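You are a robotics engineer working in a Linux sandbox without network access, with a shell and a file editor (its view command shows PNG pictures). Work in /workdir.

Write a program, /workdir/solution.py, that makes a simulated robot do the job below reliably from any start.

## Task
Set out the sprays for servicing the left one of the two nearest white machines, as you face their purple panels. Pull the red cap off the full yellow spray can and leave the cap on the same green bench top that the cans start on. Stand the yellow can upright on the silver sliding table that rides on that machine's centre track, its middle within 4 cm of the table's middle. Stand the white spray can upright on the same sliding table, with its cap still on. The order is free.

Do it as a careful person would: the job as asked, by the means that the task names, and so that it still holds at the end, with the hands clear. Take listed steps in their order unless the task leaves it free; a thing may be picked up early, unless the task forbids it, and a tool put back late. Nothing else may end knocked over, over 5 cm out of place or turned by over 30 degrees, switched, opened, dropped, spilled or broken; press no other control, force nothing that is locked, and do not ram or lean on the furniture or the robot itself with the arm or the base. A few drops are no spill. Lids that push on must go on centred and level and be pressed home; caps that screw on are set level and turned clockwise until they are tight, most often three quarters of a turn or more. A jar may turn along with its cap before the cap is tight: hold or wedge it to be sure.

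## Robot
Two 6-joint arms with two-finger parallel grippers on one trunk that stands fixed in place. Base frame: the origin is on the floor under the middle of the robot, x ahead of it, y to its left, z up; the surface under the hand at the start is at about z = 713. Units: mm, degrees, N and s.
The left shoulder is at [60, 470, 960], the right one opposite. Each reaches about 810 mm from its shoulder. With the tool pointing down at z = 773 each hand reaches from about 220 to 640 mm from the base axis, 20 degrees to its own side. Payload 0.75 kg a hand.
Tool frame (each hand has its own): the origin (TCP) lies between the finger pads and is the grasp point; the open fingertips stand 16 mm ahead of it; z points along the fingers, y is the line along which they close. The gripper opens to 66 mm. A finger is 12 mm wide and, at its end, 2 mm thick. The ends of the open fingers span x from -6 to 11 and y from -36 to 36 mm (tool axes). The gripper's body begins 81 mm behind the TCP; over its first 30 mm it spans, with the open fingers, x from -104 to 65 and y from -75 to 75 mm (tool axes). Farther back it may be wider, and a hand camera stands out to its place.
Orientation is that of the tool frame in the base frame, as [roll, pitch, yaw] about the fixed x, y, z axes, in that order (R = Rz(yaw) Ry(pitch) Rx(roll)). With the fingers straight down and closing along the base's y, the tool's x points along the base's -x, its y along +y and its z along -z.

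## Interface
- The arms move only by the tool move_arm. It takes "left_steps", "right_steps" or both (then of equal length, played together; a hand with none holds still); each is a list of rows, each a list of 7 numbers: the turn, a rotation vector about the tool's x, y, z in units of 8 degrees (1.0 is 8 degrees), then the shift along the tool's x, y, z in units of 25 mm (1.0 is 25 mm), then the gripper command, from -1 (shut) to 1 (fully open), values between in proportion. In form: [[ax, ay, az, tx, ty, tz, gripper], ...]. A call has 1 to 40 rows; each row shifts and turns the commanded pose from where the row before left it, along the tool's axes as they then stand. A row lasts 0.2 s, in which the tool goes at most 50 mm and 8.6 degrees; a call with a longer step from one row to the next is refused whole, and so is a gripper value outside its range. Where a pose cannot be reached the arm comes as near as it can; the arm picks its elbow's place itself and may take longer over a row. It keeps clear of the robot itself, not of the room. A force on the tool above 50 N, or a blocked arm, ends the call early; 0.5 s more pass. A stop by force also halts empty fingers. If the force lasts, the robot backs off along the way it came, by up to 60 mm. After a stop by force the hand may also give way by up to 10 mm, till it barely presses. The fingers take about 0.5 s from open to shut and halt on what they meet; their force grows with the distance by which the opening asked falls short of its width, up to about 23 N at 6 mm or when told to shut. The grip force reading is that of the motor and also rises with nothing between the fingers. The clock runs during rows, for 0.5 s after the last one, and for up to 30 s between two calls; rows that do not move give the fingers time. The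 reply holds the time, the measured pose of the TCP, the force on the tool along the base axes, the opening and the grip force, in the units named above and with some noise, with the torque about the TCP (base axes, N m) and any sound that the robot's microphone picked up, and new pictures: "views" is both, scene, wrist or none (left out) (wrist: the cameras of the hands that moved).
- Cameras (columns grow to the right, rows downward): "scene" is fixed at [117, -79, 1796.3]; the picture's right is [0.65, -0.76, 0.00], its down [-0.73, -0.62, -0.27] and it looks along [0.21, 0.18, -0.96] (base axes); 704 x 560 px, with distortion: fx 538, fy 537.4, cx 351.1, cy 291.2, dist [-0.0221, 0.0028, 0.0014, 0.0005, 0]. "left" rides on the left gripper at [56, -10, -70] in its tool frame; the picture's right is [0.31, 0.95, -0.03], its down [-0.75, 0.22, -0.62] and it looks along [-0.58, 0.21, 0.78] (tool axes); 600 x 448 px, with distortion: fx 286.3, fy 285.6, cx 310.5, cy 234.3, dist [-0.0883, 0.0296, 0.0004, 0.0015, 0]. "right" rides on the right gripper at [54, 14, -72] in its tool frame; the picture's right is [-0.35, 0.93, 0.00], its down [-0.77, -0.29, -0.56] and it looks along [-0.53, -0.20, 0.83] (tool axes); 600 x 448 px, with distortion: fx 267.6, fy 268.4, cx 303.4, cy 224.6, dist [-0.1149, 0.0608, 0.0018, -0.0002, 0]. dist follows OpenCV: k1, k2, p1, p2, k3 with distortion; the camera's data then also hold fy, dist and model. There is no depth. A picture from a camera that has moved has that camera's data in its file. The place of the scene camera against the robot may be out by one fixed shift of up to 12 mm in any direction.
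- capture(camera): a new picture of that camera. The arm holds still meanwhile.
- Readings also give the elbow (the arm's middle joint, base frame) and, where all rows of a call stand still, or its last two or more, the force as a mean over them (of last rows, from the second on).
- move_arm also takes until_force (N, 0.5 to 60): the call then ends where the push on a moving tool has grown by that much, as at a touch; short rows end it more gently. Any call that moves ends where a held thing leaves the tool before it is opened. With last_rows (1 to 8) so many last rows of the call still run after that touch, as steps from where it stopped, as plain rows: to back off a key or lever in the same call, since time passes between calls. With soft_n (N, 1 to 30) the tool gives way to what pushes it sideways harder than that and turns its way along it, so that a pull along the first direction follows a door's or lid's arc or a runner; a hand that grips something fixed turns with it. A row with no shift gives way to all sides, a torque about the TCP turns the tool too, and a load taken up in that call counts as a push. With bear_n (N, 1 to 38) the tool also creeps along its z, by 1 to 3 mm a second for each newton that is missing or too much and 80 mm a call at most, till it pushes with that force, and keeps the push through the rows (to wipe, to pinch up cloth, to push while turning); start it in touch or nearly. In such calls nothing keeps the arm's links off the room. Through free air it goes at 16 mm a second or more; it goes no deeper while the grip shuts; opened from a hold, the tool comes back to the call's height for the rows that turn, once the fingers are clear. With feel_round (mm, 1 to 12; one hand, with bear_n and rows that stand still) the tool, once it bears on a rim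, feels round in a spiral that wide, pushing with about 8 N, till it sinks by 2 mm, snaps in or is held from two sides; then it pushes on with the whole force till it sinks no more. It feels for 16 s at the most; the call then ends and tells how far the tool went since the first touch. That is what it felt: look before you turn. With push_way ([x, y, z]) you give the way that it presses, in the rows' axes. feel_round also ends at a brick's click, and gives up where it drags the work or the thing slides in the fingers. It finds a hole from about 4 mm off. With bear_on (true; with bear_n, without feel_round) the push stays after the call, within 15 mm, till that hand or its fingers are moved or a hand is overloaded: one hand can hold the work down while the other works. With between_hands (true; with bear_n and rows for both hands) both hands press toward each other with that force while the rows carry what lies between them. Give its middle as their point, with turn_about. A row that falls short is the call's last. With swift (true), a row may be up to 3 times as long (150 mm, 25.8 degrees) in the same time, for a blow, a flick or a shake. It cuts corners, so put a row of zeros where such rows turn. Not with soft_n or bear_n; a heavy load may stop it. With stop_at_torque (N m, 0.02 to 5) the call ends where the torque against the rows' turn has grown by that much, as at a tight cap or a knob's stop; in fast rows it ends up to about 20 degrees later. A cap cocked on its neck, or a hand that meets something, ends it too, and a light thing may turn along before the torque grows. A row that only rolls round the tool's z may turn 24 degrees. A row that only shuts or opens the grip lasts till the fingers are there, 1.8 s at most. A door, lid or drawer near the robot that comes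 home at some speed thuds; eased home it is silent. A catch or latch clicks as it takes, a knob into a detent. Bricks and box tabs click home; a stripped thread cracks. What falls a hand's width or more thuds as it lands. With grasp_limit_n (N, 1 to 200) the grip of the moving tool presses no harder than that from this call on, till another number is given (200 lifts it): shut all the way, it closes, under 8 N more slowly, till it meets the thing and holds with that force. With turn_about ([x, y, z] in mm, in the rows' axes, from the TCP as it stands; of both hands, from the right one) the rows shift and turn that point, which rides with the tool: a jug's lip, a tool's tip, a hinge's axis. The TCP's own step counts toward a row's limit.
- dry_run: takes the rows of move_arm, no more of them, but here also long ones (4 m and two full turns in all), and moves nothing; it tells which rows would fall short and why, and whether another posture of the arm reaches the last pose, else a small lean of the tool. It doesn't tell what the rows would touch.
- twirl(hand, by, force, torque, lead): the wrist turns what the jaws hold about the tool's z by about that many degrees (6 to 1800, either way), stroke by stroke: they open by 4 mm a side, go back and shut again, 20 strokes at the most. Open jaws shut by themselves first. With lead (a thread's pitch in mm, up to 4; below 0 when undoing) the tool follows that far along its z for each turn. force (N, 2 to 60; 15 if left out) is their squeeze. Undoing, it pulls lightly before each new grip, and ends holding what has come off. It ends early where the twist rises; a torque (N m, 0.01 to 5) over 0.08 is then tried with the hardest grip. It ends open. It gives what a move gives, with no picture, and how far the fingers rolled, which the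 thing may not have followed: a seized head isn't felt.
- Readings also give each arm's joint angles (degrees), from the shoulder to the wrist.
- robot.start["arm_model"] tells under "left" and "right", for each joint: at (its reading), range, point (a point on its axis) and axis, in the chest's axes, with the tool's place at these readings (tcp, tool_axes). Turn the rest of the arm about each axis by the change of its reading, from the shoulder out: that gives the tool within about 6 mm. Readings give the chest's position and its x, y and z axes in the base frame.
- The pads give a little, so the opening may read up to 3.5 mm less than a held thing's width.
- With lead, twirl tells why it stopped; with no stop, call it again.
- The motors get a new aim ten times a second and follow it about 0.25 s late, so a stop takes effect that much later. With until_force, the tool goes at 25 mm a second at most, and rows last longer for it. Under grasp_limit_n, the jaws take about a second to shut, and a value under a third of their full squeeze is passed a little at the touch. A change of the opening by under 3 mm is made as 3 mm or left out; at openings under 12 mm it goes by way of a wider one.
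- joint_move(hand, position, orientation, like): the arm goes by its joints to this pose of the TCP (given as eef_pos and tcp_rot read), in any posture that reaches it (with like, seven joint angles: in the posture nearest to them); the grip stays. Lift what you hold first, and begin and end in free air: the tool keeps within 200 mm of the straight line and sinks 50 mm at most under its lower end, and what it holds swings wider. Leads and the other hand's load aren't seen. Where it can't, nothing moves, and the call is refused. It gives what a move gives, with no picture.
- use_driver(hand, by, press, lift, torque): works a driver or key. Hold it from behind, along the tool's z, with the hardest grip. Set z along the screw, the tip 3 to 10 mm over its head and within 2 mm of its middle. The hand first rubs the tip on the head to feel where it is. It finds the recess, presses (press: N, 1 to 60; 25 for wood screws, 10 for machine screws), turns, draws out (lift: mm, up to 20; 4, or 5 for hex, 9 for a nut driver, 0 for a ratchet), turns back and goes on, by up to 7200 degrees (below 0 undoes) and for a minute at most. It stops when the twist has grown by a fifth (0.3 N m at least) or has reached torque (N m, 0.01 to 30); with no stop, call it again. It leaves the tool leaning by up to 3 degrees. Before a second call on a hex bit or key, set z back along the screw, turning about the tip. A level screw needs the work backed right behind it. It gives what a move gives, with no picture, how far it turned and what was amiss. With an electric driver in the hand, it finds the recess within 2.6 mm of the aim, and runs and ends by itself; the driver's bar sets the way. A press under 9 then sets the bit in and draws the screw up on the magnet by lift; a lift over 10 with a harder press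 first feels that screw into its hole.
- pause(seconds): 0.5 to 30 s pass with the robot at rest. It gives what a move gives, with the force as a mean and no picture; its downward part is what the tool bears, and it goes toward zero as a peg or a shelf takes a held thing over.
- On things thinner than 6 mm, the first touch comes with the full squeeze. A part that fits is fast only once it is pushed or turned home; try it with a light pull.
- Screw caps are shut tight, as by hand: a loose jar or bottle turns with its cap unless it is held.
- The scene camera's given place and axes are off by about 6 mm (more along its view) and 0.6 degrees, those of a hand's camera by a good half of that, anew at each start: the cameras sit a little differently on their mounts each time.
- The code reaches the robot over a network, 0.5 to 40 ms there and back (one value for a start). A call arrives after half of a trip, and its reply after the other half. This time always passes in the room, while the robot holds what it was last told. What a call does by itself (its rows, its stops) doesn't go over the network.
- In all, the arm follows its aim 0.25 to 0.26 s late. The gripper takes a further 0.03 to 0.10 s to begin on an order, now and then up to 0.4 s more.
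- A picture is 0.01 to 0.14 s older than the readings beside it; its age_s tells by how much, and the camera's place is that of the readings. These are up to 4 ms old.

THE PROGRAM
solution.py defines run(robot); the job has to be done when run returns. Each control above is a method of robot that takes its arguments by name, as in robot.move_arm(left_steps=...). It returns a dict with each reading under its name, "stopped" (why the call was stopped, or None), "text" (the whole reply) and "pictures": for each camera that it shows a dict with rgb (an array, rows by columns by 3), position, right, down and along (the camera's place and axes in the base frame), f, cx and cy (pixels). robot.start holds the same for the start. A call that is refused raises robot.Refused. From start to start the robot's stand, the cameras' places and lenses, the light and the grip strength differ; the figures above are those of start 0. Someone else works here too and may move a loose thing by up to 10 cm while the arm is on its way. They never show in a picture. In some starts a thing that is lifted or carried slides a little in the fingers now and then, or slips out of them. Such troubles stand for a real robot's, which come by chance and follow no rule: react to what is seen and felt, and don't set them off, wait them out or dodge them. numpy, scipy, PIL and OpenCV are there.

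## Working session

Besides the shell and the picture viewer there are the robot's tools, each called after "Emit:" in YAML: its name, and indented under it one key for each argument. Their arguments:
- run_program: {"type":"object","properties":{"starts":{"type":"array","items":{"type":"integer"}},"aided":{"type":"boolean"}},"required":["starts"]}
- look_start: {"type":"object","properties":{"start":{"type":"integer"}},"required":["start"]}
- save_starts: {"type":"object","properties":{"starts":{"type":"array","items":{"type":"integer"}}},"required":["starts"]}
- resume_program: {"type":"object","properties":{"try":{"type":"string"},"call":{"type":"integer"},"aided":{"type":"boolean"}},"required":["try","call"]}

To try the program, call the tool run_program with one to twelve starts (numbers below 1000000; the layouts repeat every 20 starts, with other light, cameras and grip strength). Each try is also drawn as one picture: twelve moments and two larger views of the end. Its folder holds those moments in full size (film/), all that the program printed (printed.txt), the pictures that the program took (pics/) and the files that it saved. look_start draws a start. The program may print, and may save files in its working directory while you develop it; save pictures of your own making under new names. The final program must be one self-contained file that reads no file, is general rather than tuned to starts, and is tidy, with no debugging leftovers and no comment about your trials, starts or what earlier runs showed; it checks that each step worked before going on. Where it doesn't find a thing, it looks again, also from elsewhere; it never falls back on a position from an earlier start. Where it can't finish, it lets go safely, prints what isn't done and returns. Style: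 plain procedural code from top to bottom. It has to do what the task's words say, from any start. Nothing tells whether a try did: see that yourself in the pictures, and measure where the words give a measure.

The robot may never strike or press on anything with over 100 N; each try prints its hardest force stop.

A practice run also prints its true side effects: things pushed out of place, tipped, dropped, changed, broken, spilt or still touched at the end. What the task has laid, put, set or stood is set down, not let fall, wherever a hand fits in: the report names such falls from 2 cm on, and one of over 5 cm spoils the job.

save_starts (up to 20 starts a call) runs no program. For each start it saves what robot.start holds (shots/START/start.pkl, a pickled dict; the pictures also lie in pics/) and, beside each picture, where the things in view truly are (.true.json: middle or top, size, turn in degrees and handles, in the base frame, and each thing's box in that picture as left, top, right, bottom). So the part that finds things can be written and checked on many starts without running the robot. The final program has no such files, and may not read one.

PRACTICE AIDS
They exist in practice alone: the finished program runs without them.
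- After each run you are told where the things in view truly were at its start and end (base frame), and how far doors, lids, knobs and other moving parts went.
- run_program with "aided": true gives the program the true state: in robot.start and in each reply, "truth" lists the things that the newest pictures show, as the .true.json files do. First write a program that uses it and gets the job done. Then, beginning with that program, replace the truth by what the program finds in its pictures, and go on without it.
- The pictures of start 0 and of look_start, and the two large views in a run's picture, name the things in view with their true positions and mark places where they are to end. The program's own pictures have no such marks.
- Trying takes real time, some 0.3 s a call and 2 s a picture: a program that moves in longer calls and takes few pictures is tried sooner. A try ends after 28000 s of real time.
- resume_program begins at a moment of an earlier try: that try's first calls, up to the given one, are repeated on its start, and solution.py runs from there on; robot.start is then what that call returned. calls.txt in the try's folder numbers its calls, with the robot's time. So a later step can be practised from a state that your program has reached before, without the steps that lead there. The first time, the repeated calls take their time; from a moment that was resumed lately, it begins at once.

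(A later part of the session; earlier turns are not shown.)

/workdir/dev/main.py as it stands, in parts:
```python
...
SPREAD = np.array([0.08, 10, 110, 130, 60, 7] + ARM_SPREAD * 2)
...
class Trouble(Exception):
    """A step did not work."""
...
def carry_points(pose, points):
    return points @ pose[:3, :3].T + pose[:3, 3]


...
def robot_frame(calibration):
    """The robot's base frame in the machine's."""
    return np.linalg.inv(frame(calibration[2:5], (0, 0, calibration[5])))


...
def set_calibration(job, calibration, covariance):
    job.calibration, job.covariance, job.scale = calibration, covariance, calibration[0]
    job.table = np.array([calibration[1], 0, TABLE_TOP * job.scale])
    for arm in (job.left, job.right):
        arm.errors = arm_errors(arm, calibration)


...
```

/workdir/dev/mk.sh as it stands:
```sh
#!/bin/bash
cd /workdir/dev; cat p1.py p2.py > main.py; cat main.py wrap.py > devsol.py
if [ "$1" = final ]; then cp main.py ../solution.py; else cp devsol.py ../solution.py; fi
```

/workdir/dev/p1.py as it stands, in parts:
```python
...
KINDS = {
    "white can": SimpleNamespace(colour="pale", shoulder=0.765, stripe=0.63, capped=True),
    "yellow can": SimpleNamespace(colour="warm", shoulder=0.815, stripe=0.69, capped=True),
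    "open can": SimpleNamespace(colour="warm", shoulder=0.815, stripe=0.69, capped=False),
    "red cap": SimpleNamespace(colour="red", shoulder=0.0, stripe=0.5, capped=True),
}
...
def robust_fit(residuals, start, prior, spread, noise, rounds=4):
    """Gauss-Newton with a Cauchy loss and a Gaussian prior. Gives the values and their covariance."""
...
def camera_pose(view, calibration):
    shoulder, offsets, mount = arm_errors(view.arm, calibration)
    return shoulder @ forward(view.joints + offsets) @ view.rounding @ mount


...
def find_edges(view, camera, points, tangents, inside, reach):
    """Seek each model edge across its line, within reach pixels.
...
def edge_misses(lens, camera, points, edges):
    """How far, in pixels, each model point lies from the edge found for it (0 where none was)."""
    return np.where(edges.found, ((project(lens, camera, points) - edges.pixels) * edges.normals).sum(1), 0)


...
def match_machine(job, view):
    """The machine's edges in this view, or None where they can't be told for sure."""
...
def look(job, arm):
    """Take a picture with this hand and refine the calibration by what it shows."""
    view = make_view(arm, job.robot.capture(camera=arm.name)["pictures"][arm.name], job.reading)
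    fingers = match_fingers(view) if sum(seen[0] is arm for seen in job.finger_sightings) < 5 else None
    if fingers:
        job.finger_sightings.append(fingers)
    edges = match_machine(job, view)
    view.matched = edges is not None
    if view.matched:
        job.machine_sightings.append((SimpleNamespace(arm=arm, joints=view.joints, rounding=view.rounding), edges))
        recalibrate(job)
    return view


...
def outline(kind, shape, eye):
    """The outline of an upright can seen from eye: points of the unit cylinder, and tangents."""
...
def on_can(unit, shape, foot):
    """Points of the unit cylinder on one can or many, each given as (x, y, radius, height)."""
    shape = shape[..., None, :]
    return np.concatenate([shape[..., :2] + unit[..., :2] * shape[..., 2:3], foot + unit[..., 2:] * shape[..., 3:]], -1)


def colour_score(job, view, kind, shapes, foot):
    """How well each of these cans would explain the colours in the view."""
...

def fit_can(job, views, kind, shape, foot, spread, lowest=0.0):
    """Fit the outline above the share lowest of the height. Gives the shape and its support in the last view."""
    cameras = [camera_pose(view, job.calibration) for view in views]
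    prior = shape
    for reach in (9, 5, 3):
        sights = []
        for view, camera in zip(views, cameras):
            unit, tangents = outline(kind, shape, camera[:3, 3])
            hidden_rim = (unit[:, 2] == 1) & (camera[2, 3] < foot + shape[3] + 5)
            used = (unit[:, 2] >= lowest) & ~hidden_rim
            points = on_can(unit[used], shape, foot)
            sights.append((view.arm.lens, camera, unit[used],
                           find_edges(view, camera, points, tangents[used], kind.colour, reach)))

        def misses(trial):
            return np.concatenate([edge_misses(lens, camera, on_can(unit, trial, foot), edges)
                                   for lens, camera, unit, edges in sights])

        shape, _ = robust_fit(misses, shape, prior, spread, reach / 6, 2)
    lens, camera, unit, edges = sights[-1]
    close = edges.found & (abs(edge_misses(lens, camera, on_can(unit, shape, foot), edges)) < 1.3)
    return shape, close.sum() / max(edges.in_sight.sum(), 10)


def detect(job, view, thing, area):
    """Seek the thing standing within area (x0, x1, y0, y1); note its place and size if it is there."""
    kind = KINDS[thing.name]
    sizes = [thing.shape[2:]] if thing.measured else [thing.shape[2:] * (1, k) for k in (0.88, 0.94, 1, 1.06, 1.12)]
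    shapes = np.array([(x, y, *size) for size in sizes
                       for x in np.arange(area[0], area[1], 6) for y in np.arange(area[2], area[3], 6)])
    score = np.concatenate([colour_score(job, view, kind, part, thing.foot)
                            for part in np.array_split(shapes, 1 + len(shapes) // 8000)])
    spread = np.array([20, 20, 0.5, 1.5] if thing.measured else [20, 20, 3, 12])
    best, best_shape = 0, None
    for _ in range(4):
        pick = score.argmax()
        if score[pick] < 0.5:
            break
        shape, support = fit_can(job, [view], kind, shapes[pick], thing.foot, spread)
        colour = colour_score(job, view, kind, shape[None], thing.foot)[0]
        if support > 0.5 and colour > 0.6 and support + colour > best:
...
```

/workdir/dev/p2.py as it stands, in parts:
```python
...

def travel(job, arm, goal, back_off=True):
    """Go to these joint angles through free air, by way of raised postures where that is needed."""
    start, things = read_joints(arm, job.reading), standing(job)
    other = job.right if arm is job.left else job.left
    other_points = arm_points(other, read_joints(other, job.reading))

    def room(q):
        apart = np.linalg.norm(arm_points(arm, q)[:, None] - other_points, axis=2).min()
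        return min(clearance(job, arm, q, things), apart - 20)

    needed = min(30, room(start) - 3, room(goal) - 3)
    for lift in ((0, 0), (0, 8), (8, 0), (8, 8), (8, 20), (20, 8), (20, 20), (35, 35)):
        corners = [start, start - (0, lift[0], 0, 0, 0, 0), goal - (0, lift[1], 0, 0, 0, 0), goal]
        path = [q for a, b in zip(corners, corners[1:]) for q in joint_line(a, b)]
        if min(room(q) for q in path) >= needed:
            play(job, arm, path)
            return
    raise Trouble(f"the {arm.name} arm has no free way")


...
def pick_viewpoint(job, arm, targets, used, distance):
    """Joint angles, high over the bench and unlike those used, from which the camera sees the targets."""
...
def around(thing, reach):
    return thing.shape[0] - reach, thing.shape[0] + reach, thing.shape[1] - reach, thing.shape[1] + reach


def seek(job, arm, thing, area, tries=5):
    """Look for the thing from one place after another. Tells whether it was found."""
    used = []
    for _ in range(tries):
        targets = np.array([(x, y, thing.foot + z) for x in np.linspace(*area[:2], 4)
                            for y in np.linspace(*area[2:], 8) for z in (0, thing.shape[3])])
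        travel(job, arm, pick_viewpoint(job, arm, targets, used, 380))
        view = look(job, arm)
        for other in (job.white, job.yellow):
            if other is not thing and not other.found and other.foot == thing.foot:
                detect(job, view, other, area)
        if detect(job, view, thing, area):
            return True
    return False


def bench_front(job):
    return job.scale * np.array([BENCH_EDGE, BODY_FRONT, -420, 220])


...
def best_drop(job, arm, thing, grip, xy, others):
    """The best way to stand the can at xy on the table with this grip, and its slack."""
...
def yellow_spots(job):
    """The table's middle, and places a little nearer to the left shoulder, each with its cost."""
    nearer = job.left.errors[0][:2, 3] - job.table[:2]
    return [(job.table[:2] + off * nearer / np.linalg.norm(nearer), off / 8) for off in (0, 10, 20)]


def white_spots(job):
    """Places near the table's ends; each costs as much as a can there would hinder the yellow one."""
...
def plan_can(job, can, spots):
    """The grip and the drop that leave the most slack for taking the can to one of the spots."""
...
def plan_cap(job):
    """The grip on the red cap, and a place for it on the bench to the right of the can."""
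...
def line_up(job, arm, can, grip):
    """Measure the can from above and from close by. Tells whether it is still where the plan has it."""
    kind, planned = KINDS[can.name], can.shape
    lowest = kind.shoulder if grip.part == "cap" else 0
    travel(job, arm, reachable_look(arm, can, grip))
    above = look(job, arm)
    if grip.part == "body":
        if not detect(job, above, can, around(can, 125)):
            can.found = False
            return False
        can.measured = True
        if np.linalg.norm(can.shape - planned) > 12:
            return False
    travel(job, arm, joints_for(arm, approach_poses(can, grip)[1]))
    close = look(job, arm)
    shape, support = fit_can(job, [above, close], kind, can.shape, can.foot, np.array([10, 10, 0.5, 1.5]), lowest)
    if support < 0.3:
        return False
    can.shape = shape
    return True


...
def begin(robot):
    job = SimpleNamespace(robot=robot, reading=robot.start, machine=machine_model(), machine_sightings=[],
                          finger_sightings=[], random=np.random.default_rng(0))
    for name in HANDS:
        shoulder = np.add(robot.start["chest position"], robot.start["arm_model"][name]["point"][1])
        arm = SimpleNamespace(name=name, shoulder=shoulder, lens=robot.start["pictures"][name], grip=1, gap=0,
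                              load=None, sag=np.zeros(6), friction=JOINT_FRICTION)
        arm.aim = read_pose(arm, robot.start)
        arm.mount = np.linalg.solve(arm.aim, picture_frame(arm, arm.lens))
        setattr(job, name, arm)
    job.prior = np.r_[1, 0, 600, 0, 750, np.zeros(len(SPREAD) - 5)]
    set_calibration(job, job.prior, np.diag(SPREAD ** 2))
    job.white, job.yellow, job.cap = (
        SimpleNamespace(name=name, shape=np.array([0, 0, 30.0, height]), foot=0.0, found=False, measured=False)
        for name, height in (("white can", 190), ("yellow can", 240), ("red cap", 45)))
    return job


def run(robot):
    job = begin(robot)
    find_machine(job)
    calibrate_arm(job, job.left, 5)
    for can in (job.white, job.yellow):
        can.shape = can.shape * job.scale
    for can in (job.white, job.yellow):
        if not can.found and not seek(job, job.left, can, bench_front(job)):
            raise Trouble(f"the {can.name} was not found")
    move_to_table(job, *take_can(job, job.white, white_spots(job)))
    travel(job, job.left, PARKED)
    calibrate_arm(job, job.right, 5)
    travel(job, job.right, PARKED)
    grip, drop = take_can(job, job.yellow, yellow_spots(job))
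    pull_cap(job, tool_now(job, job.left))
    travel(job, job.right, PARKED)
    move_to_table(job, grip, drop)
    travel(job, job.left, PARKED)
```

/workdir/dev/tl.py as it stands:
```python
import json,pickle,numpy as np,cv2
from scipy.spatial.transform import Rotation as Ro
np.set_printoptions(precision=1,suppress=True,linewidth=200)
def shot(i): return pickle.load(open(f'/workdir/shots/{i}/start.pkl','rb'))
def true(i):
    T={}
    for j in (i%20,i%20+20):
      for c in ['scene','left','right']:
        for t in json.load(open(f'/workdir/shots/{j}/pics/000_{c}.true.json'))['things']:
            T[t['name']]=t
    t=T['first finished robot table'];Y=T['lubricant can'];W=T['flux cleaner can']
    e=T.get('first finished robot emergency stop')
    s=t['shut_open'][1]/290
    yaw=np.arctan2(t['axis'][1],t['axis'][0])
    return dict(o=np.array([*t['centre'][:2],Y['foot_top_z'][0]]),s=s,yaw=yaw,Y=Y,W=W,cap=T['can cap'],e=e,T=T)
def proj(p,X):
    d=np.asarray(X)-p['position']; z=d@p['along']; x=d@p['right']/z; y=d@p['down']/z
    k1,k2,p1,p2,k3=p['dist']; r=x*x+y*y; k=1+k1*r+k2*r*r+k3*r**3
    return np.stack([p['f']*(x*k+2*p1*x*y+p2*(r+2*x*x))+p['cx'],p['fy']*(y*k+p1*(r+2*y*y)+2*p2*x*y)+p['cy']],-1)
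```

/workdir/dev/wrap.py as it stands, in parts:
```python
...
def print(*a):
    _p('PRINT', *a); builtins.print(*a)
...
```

View /workdir/v/a.png

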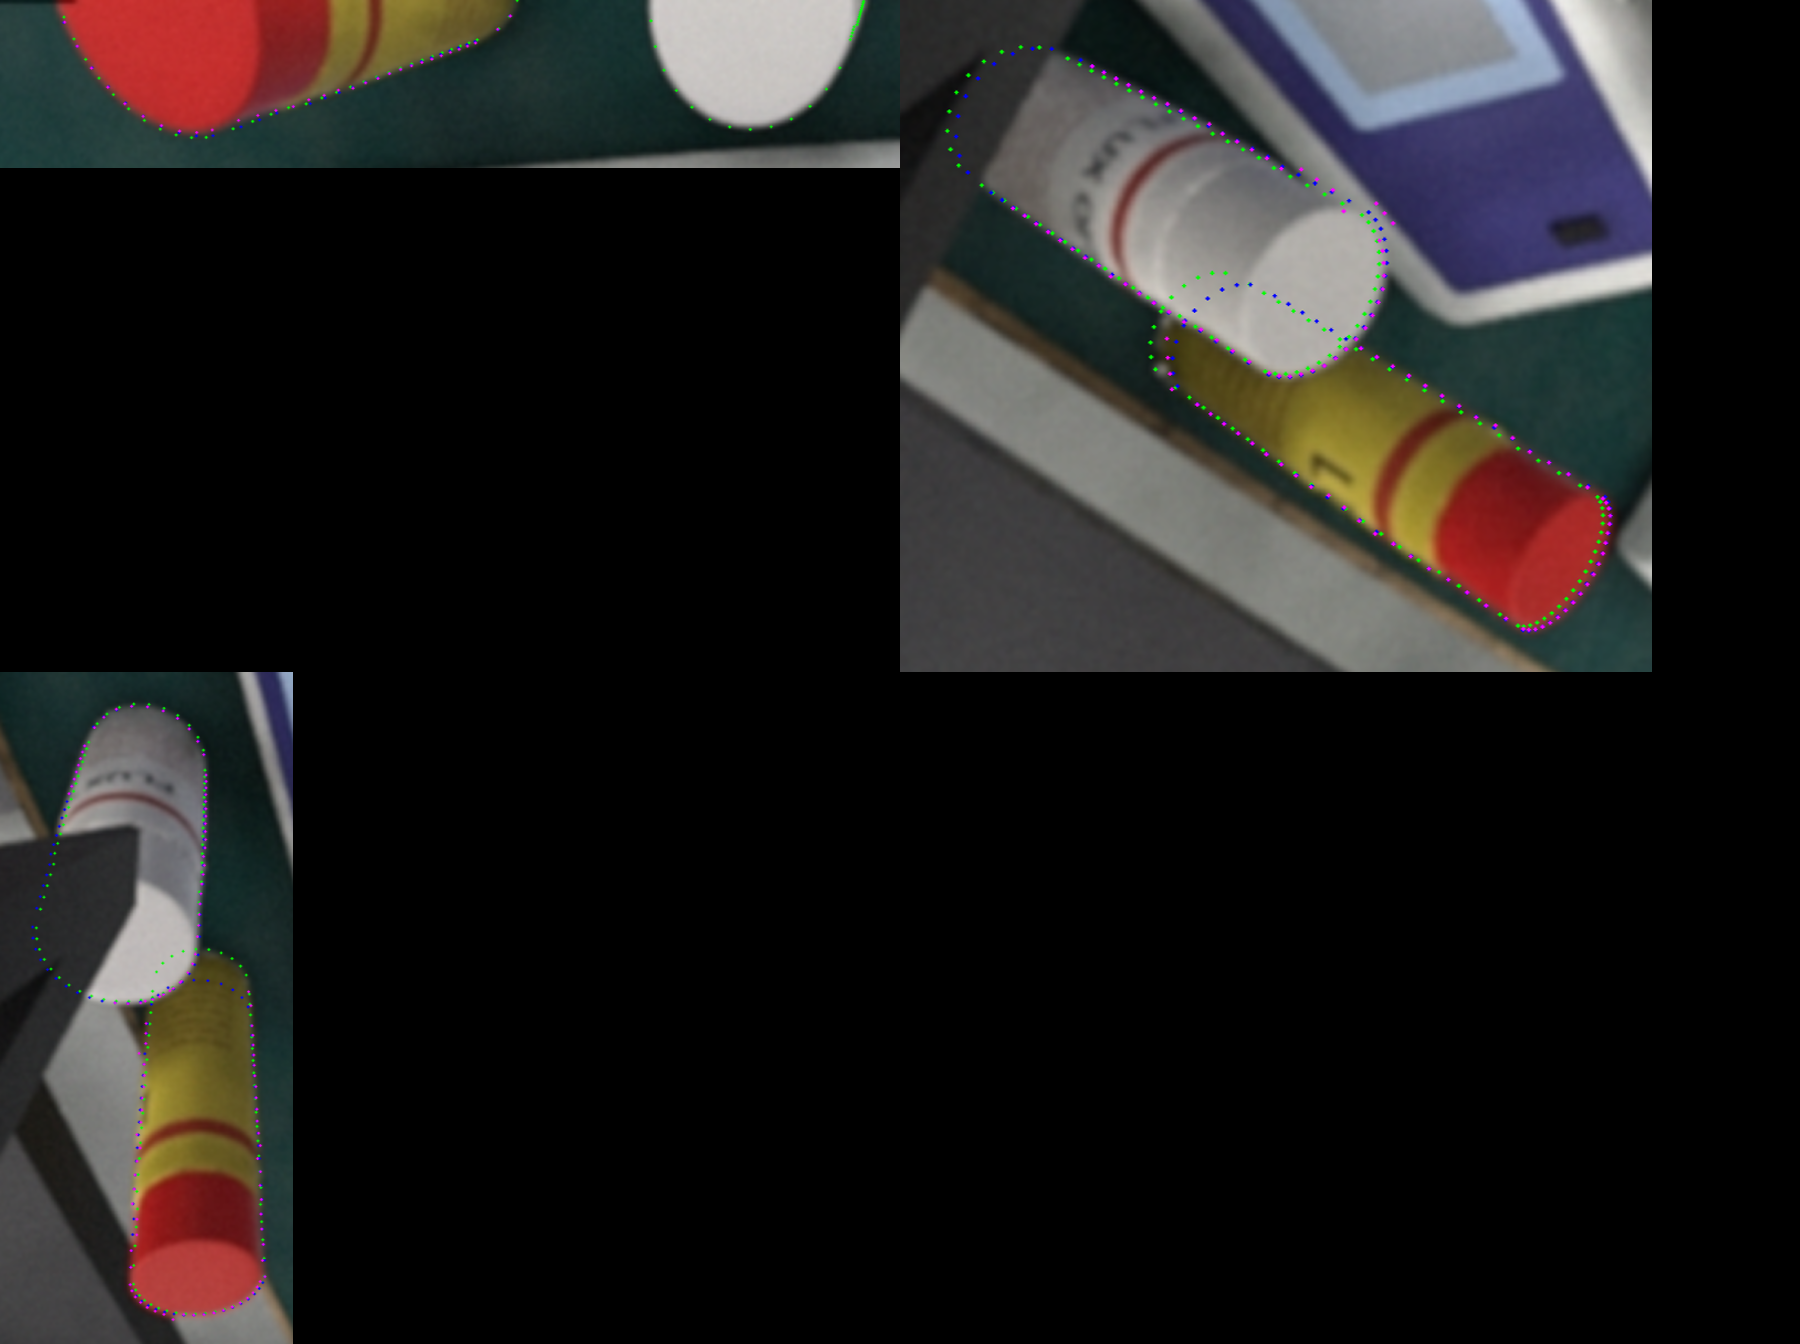

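```bash
cd /workdir/dev && python3 - <<'E'
s=open('p1.py').read()
i=s.index('def fit_can(')
s=s[:i]+'''def fit_can(job, views, kind, shape, foot, spread, lowest=0.0):
    """Fit the outline above the share lowest of the height.

    Gives the shape, its uncertainty in mm, and the share of the outline that each view bears out.
    """
    cameras = [camera_pose(view, job.calibration) for view in views]
    prior = shape
    for reach in (9, 5, 3):
        sights = []
        for view, camera in zip(views, cameras):
            unit, tangents = outline(kind, shape, camera[:3, 3])
            hidden_rim = (unit[:, 2] == 1) & (camera[2, 3] < foot + shape[3] + 5)
            used = (unit[:, 2] >= lowest) & ~hidden_rim
            points = on_can(unit[used], shape, foot)
            sights.append((view.arm.lens, camera, unit[used],
                           find_edges(view, camera, points, tangents[used], kind.colour, reach)))

        def misses(trial):
            return [edge_misses(lens, camera, on_can(unit, trial, foot), edges) for lens, camera, unit, edges in sights]

        shape, covariance = robust_fit(lambda trial: np.concatenate(misses(trial)), shape, prior, spread, reach / 6, 2)
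    supports = [(edges.found & (abs(miss) < 1.3)).sum() / max(edges.in_sight.sum(), 0.4 * len(miss))
                for (*_, edges), miss in zip(sights, misses(shape))]
    return shape, np.sqrt(np.trace(covariance)), np.array(supports)


def detect(job, views, thing, area):
    """Seek the thing standing within area (x0, x1, y0, y1); note its place and size if it is there."""
    kind = KINDS[thing.name]
    sizes = [thing.shape[2:]] if thing.measured else [thing.shape[2:] * (1, k) for k in (0.88, 0.94, 1, 1.06, 1.12)]
    shapes = np.array([(x, y, *size) for size in sizes
                       for x in np.arange(area[0], area[1], 6) for y in np.arange(area[2], area[3], 6)])
    score = sum(np.maximum(colour_score(job, view, kind, shapes, thing.foot), 0) for view in views)
    spread = np.array([20, 20, 0.3, 1] if thing.measured else [20, 20, 3, 12])
    best, best_shape = 0, None
    for _ in range(3):
        pick = score.argmax()
        if score[pick] < 0.5:
            break
        shape, doubt, supports = fit_can(job, views, kind, shapes[pick], thing.foot, spread)
        colours = np.array([colour_score(job, view, kind, shape[None], thing.foot)[0] for view in views])
        agree = (supports > 0.5) & (colours > 0.6)
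        if agree.sum() >= (1 if thing.measured else 2) and doubt < 3 and (supports + colours) @ agree > best:
            best, best_shape = (supports + colours) @ agree, shape
        score[np.linalg.norm(shapes - shapes[pick], axis=1) < 15] = -1
    if best_shape is not None:
        thing.shape, thing.found, thing.measured = best_shape, True, True
    return best_shape is not None
'''
s=s.replace('''    edges = match_machine(job, view)
    view.matched = edges is not None
''','''    edges = match_machine(job, view)
    view.matched = edges is not None
    job.views = job.views[-5:] + [view]
''')
open('p1.py','w').write(s)
s=open('p2.py').read()
s=s.replace("finger_sightings=[], random","finger_sightings=[], views=[], random")
open('p2.py','w').write(s)
E
./mk.sh; cat > t12.py <<'E'
import os;os.environ['DEVOUT']='/dev/stdout'
import devsol as M, tl, ov, pickle, numpy as np, mont
L=pickle.load(open('../runs/007_start0/log.pkl','rb'))
class R:
    start=tl.shot(0)
    def capture(s,camera): return s.cur
r=R();job=M.begin(r)
for n,l in enumerate(L[1:12]):
    r.cur=job.reading=l[3];v=M.look(job,job.left)
    if n in (5,8,10):
      for c,h in ((job.white,190),(job.yellow,240)):
        c.shape=np.array([0,0,30,h])*job.scale; c.measured=False
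        M.detect(job,job.views,c,M.bench_front(job))
E
python3 t12.py | cut -c1-200
```

```text
-1 look ( left) -> view n126 rms 0.14 f1 s 0.971 [  0.  535.4  78.1 706.1   0.5] [ 0.8 -0.7  1.8 -0.1 -0.1 -0.  -0.  -0.7 -0.8 -2.9 -1.3 -1.4  2.8  1.9 -2.8] [0.6s]
-1 look ( left) -> view n130 rms 0.12 f2 s 0.950 [  0.  549.1  95.3 714.    2.8] [ 0.6 -0.8  1.4 -0.1 -0.1 -0.  -0.2  0.2 -0.6 -2.2 -3.9 -2.2  2.9  2.  -2.8] [0.2s]
-1 look ( left) -> view n128 rms 0.16 f3 s 0.952 [ -0.1 548.1  97.  712.9   2.7] [ 0.6 -0.8  1.5 -0.7 -0.1 -0.  -0.2 -0.1  0.  -2.6 -4.1 -1.5  3.3  2.  -2.8] [0.3s]
-1 look ( left) -> view n118 rms 0.18 f4 s 0.946 [ -0.1 546.7  96.7 716.1   2.7] [ 0.6 -0.8  1.4 -0.2  0.6 -0.  -0.2 -0.8 -0.2 -2.7 -3.9 -1.6  3.2  1.9 -2.8] [0.4s]
-1 look ( left) -> view n144 rms 0.18 f5 s 0.952 [ -0.1 550.4  93.8 713.2   2.8] [ 0.6 -0.8  1.5 -0.   0.5 -0.  -0.2 -0.3 -0.7 -2.7 -4.  -1.8  3.2  1.9 -2.8] [0.2s]
-1 look ( left) -> view n97 rms 0.33 f5 s 0.950 [  0.  549.2  94.5 713.8   2.7] [ 0.6 -0.8  1.5  0.1  0.5 -0.  -0.2 -0.3 -0.6 -2.7 -4.  -1.9  3.2  1.9 -2.8] [0.2s]
-1 fit_can  -> ([-266.3  -25.4   29.9  175. ] 0.33 [1.  0.9 1.  0.8 1.  0.8])  [0.0s]
-1 fit_can  -> ([-266.4  -25.5   29.9  175. ] 0.33 [1.  0.9 1.  0.8 1.  0.8])  [0.0s]
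-1 fit_can  -> ([-266.3  -25.4   29.9  175. ] 0.33 [1.  0.9 1.  0.8 1.  0.8])  [0.0s]
-1 detect  -> True {name=white can shape=[-266.4  -25.5   29.9  175. ] foot=0.00 found=True measured=True} [0.5s]
-1 fit_can  -> ([-283.6 -171.2   29.6  223.4] 0.32 [0.7 0.2 0.6 1.  0.9 0.9])  [0.0s]
-1 fit_can  -> ([-283.6 -171.2   29.6  223.4] 0.32 [0.7 0.2 0.6 1.  0.9 0.9])  [0.0s]
-1 fit_can  -> ([-283.6 -171.3   29.6  223.3] 0.32 [0.7 0.2 0.6 1.  0.9 0.9])  [0.0s]
-1 detect  -> True {name=yellow can shape=[-283.6 -171.2   29.6  223.4] foot=0.00 found=True measured=True} [0.5s]
-1 look ( left) -> view n126 rms 0.11 f5 s 0.950 [  0.  549.1  94.5 713.7   2.7] [ 0.6 -0.8  1.5  0.1  0.4 -0.  -0.2 -0.4 -0.6 -2.7 -4.  -1.9  3.3  1.9 -2.8] [0.1s]
-1 look ( left) -> view n149 rms 0.26 f5 s 0.949 [  0.  548.6  94.7 713.6   2.7] [ 0.6 -0.8  1.5  0.2  0.5 -0.  -0.2 -0.5 -0.6 -2.7 -3.9 -1.9  3.3  1.8 -2.8] [0.2s]
-1 look ( left) -> view n139 rms 0.24 f5 s 0.949 [ -0.  548.7  94.6 713.8   2.7] [ 0.6 -0.8  1.5  0.2  0.6 -0.  -0.2 -0.6 -0.6 -2.7 -3.9 -1.9  3.3  1.8 -2.8] [0.3s]
-1 fit_can  -> ([-265.9  -24.1   29.5  176.4] 0.31 [0.8 0.9 0.7 0.9 1.  0.9])  [0.0s]
-1 fit_can  -> ([-265.9  -24.1   29.5  176.4] 0.30 [0.8 0.9 0.7 0.9 1.  0.9])  [0.0s]
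-1 fit_can  -> ([-265.4  -24.5   29.5  203.5] 0.94 [0.1 0.3 0.6 0.5 0.8 0.6])  [0.0s]
-1 detect  -> True {name=white can shape=[-265.9  -24.1   29.5  176.4] foot=0.00 found=True measured=True} [0.6s]
-1 fit_can  -> ([-283.6 -170.3   29.5  224.1] 0.29 [1.  0.9 0.9 0.7 0.8 0.8])  [0.0s]
-1 fit_can  -> ([-283.6 -170.3   29.5  224. ] 0.29 [1.  0.9 0.9 0.7 0.8 0.8])  [0.0s]
-1 fit_can  -> ([-283.6 -170.4   29.5  224. ] 0.29 [1.  0.9 0.9 0.7 0.8 0.8])  [0.0s]
-1 detect  -> True {name=yellow can shape=[-283.6 -170.3   29.5  224.1] foot=0.00 found=True measured=True} [0.5s]
-1 look ( left) -> view n142 rms 0.50 f5 s 0.948 [  0.1 548.2  94.5 714.    2.7] [ 0.6 -0.8  1.4  0.4  0.6 -0.  -0.2 -0.7 -0.5 -2.8 -4.  -1.9  3.2  1.7 -2.8] [0.2s]
-1 look ( left) -> view n124 rms 0.20 f5 s 0.948 [  0.  548.   94.7 714.2   2.7] [ 0.6 -0.8  1.4  0.4  0.6 -0.  -0.2 -0.7 -0.5 -2.8 -4.  -1.9  3.2  1.7 -2.8] [0.3s]
-1 fit_can  -> ([-265.2  -24.3   29.6  175.3] 0.30 [0.7 0.9 0.9 0.9 0.9 1. ])  [0.0s]
-1 fit_can  -> ([-265.2  -24.3   29.6  175.4] 0.30 [0.7 0.9 0.9 0.9 0.9 1. ])  [0.0s]
-1 fit_can  -> ([-265.2  -24.3   29.6  175.3] 0.30 [0.7 0.9 0.9 0.9 0.9 1. ])  [0.0s]
-1 detect  -> True {name=white can shape=[-265.2  -24.3   29.6  175.3] foot=0.00 found=True measured=True} [0.6s]
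-1 fit_can  -> ([-283.  -170.5   29.3  223.7] 0.31 [0.9 0.8 0.9 0.7 0.8 0.9])  [0.0s]
-1 fit_can  -> ([-283.  -170.5   29.3  223.7] 0.31 [0.9 0.8 0.9 0.7 0.8 0.9])  [0.0s]
-1 fit_can  -> ([-283.  -170.5   29.3  223.7] 0.31 [0.9 0.7 0.9 0.7 0.8 0.9])  [0.0s]
-1 detect  -> True {name=yellow can shape=[-283.  -170.5   29.3  223.7] foot=0.00 found=True measured=True} [0.5s]
```

```bash
cd /workdir/dev && python3 - <<'E'
s=open('p2.py').read()
s=s.replace('''    used = []
    for _ in range(tries):
        targets = np.array([(x, y, thing.foot + z) for x in np.linspace(*area[:2], 4)
                            for y in np.linspace(*area[2:], 8) for z in (0, thing.shape[3])])
        travel(job, arm, pick_viewpoint(job, arm, targets, used, 380))
        view = look(job, arm)
        for other in (job.white, job.yellow):
            if other is not thing and not other.found and other.foot == thing.foot:
                detect(job, view, other, area)
        if detect(job, view, thing, area):
            return True
    return False
''','''    used = []
    targets = np.array([(x, y, thing.foot + z) for x in np.linspace(*area[:2], 4)
                        for y in np.linspace(*area[2:], 8) for z in (0, thing.shape[3])])
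    for _ in range(tries):
        travel(job, arm, pick_viewpoint(job, arm, targets, used, 380))
        look(job, arm)
        if detect(job, job.views[-1 if thing.measured else -3:], thing, area):
            return True
    return False
''')
s=s.replace('''        if not detect(job, above, can, around(can, 125)):
            can.found = False
            return False
        can.measured = True
''','''        if not detect(job, [above], can, around(can, 125)):
            can.found = False
            return False
''')
s=s.replace('''    shape, support = fit_can(job, [above, close], kind, can.shape, can.foot, np.array([10, 10, 0.5, 1.5]), lowest)
    if support < 0.3:''','''    shape, _, supports = fit_can(job, [above, close], kind, can.shape, can.foot, np.array([10, 10, 0.3, 1]), lowest)
    if supports.min() < 0.3:''')
s=s.replace('''        if not can.found and not seek(job, job.left, can, bench_front(job)):
            raise Trouble(f"the {can.name} was not found")''','''        if not detect(job, job.views, can, bench_front(job)) and not seek(job, job.left, can, bench_front(job)):
            raise Trouble(f"the {can.name} was not found")''')
s=s.replace("def travel(job, arm, goal, back_off=True):","def travel(job, arm, goal):")
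open('p2.py','w').write(s)
E
./mk.sh; cat > t13.py <<'E'
# planner over all layouts with a perfect kinematic robot and no vision
import os,sys;os.environ['DEVOUT']='/dev/null'
import main as M, tl, numpy as np, traceback
from scipy.spatial.transform import Rotation as Ro
from types import SimpleNamespace as NS
def setup(i,err=0):
    t=tl.true(i)
    class R: start=tl.shot(i)
    job=M.begin(R())
    c=job.prior.copy(); c[0]=t['s']; c[2:5]=t['o']; c[5]=np.degrees(t['yaw'])
    if err: c[6:]=np.random.default_rng(err*100+i).normal(size=36).clip(-1.5,1.5)*M.SPREAD[6:]*0.7
    M.set_calibration(job,c,np.eye(42))
    F=M.robot_frame(c)
    for can,k in ((job.white,'W'),(job.yellow,'Y')):
        p=M.carry_points(F,np.array(t[k]['centre'],float)); z=t[k]['foot_top_z']
        can.shape=np.array([p[0],p[1],t[k]['size'][0]/2,(z[1]-z[0])*(1.045 if k=='Y' else 1.04)]); can.found=can.measured=True
    return job
if __name__=='__main__':
  for i in range(20):
    job=setup(i,int(sys.argv[1]))
    out=f"{i:2d} s{job.scale:.2f} W{job.white.shape.round()} Y{job.yellow.shape.round()} "
    try:
        g,d=M.plan_can(job,job.white,M.white_spots(job))
        out+=f"| W az{g.azimuth} p{g.pitch} -> {d.xy.round()} az{d.azimuth:.0f} e{d.exit_pitch} m{M.best_drop(job,job.left,job.white,g,d.xy,[job.yellow])[0]:.0f}"
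        job.white.shape[:2]=d.xy; job.white.foot=d.foot
        g,d=M.plan_can(job,job.yellow,M.yellow_spots(job))
        out+=f"| Y az{g.azimuth} p{g.pitch} -> {d.xy.round()} az{d.azimuth:.0f} e{d.exit_pitch} m{M.best_drop(job,job.left,job.yellow,g,d.xy,[job.white])[0]:.0f}"
        g,d=M.plan_cap(job)
        out+=f"| C az{g.azimuth} p{g.pitch} d{g.depth:.0f} -> {d.xy.round()} az{d.azimuth:.0f}"
    except M.Trouble as e: out+=str(e)
    print(out)
E
python3 - <<'E'
import sys; sys.path.insert(0,'/workdir/dev')
import tl; t=tl.true(0); print(t['Y'],t['W'],t['cap'])
E
python3 t13.py 0
```

```text
{'name': 'lubricant can', 'centre': [265.0, -82.0, 820.0], 'size': [58.0, 58.0, 213.0], 'yaw': -70.0, 'tilt': 0, 'foot_top_z': [713.0, 926.0], 'box': [256, 28, 308, 55]} {'name': 'flux cleaner can', 'centre': [274.0, 67.0, 797.0], 'size': [58.0, 58.0, 167.0], 'yaw': -159.0, 'tilt': 0, 'foot_top_z': [713.0, 880.0], 'box': [364, -4, 433, 64]} {'name': 'can cap', 'centre': [274.0, 67.0, 867.0], 'size': [57.0, 56.0, 41.0], 'yaw': -159.0, 'tilt': 0, 'foot_top_z': [847.0, 888.0], 'box': [394, -6, 474, 70]}
 0 s0.95 W[-265.  -24.   29.  174.] Y[-283. -172.   29.  223.] | W az-95.0 p23 -> [   0. -118.] az-78 e23 m15| Y az-110.0 p18 -> [0. 0.] az-66 e18 m15| C az90.0 p44 d25 -> [-270. -302.] az95
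 1 s1.05 W[-310.  -25.   30.  191.] Y[-316. -201.   30.  246.] | W az-90.0 p13 -> [  0. 135.] az-45 e13 m15| Y az-90.0 p18 -> [-18.   9.] az-16 e0 m11| C az90.0 p44 d31 -> [-299. -331.] az90
 2 s0.95 W[-264.  -24.   27.  174.] Y[-283. -171.   27.  223.] | W az-85.0 p18 -> [   0. -121.] az-61 e5 m14| Y az-90.0 p13 -> [0. 0.] az-68 e13 m15| C az90.0 p44 d25 -> [-271. -301.] az90
 3 s1.04 W[-293.  -22.   33.  193.] Y[-295. -198.   33.  248.] | W az-80.0 p13 -> [-60. 130.] az-56 e13 m15the left hand cannot take the yellow can to the table
 4 s1.06 W[-300.   -9.   30.  206.] Y[-305. -209.   30.  264.] | W az-90.0 p13 -> [ 65. 136.] az-37 e13 m15| Y az-90.0 p13 -> [-8.  6.] az-45 e0 m14| C az90.0 p44 d36 -> [-301. -339.] az90
 5 s1.07 W[-291.  -23.   33.  210.] Y[-305. -195.   33.  269.] | W az-80.0 p13 -> [-63. 135.] az-55 e13 m15the left hand cannot take the yellow can to the table
 6 s1.03 W[-289.  -18.   32.  192.] Y[-298. -189.   32.  246.] | W az-80.0 p13 -> [-60. 130.] az-37 e13 m15the left hand cannot take the yellow can to the table
 7 s0.97 W[-266.  -16.   28.  171.] Y[-272. -186.   28.  218.] | W az-80.0 p23 -> [   0. -122.] az-59 e5 m13| Y az-90.0 p13 -> [0. 0.] az-66 e13 m15| C az90.0 p44 d24 -> [-275. -316.] az110
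 8 s0.95 W[-264.  -20.   27.  193.] Y[-282. -171.   27.  248.] | W az-85.0 p13 -> [   0. -121.] az-51 e0 m4| Y az-90.0 p13 -> [0. 0.] az-64 e13 m15| C az90.0 p44 d32 -> [-271. -301.] az90
 9 s0.93 W[-257.  -13.   28.  162.] Y[-277. -180.   28.  209.] | W az-90.0 p23 -> [   0. -116.] az-78 e23 m15| Y az-95.0 p13 -> [0. 0.] az-61 e13 m15| C az90.0 p44 d22 -> [-264. -310.] az90
10 s0.92 W[-265.   -5.   28.  176.] Y[-258. -176.   28.  225.] | W az-80.0 p18 -> [ 53. 115.] az-54 e18 m15| Y az-75.0 p23 -> [0. 0.] az-23 e5 m10| C az90.0 p44 d26 -> [-263. -306.] az75
11 s0.92 W[-269.  -14.   28.  184.] Y[-268. -175.   28.  236.] | W az-90.0 p18 -> [ 53. 115.] az-56 e18 m15| Y az-90.0 p23 -> [0. 0.] az-41 e23 m9| C az90.0 p44 d29 -> [-263. -305.] az115
12 s0.94 W[-260.   -3.   28.  178.] Y[-278. -164.   28.  229.] | W az-85.0 p23 -> [   0. -118.] az-64 e5 m13| Y az-90.0 p13 -> [0. 0.] az-67 e13 m15| C az90.0 p44 d27 -> [-267. -294.] az100
13 s1.08 W[-304.  -26.   30.  199.] Y[-324. -197.   30.  254.] | W az-80.0 p8 -> [ 67. 140.] az-30 e5 m15| Y az-90.0 p13 -> [-9.  5.] az-38 e0 m14| C az90.0 p44 d33 -> [-307. -327.] az90
14 s1.04 W[-283.  -21.   29.  185.] Y[-301. -191.   29.  237.] | W az-70.0 p13 -> [  0. 134.] az-49 e13 m15| Y az-90.0 p18 -> [-18.  10.] az-19 e0 m10| C az90.0 p44 d29 -> [-295. -321.] az90
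15 s0.94 W[-264.  -26.   30.  183.] Y[-267. -186.   30.  235.] | W az-80.0 p18 -> [ 54. 117.] az-43 e18 m15| Y az-90.0 p23 -> [0. 0.] az-18 e5 m13| C az90.0 p44 d28 -> [-269. -316.] az100
16 s1.06 W[-298.  -21.   31.  192.] Y[-317. -203.   31.  247.] | W az-80.0 p13 -> [-64. 135.] az-61 e13 m15the left hand cannot take the yellow can to the table
17 s0.94 W[-265.  -17.   26.  178.] Y[-278. -191.   26.  228.] | W az-85.0 p13 -> [   0. -119.] az-59 e0 m9| Y az-90.0 p13 -> [0. 0.] az-66 e13 m15| C az90.0 p44 d27 -> [-268. -321.] az95
18 s1.08 W[-297.  -11.   34.  206.] Y[-312. -195.   34.  264.] | W az-80.0 p13 -> [-63. 135.] az-59 e13 m15the left hand cannot take the yellow can to the table
19 s0.96 W[-277.  -19.   28.  192.] Y[-280. -187.   28.  248.] | W az-90.0 p18 -> [   0. -121.] az-49 e5 m8| Y az-90.0 p13 -> [0. 0.] az-66 e13 m15| C az90.0 p44 d32 -> [-274. -317.] az95
```

Emit:
run_program:
  starts: [0]
  aided: true

```text
start 0: the program ran to its end; ended at 263 s after 171 calls; force stops 0; side effects: none; picture: runs/008_start0/film.png
truly, at the start (base frame, mm): lubricant can middle [265.0, -82.0, 820.0], turned -70.0 degrees; first finished robot table middle [537.0, 107.0, 895.0], slid to 0.0 (shut 0.0, open 275.0); flux cleaner can middle [274.0, 67.0, 797.0], turned -159.0 degrees; can cap middle [265.0, -82.0, 913.0], turned -70.0 degrees; can cap middle [274.0, 67.0, 867.0], turned -159.0 degrees; first finished robot emergency stop middle [361.0, 291.0, 847.0], slid to 0.0 (shut 0.0, open 8.0); first finished robot start button middle [339.0, 290.0, 791.0], slid to -0.0 (shut 0.0, open 4.0)
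truly, at the end (base frame, mm): lubricant can middle [535.0, 109.0, 1009.0], turned -20.0 degrees; first finished robot table middle [537.0, 107.0, 895.0], slid to -0.0 (shut 0.0, open 275.0); flux cleaner can middle [540.0, 2.0, 986.0], turned -142.0 degrees; second finished robot emergency stop middle [398.0, -620.0, 847.0], slid to 0.0 (shut 0.0, open 8.0); first finished robot emergency stop middle [361.0, 291.0, 847.0], slid to 0.0 (shut 0.0, open 8.0)
truly, parts that move: first finished robot table slides from 0 (shut) to 275 (open) mm: 0 at the start, 0 to 0 on the way, -0 at the end; first finished robot emergency stop slides from 0 (shut) to 8 (open) mm: 0 at the start, 0 to 0 on the way, 0 at the end; first finished robot start button slides from 0 (shut) to 4 (open) mm: -0 at the start, -0 to -0 on the way, -0 at the end; second finished robot emergency stop slides from 0 (shut) to 8 (open) mm: 0 at the start, 0 to 0 on the way, 0 at the end; first finished robot tool slide slides from 0 (shut) to 66 (open) mm: 0 at the start, 0 to 0 on the way, 0 at the end; second finished robot start button slides from 0 (shut) to 4 (open) mm: -0 at the start, -0 to -0 on the way, -0 at the end
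```

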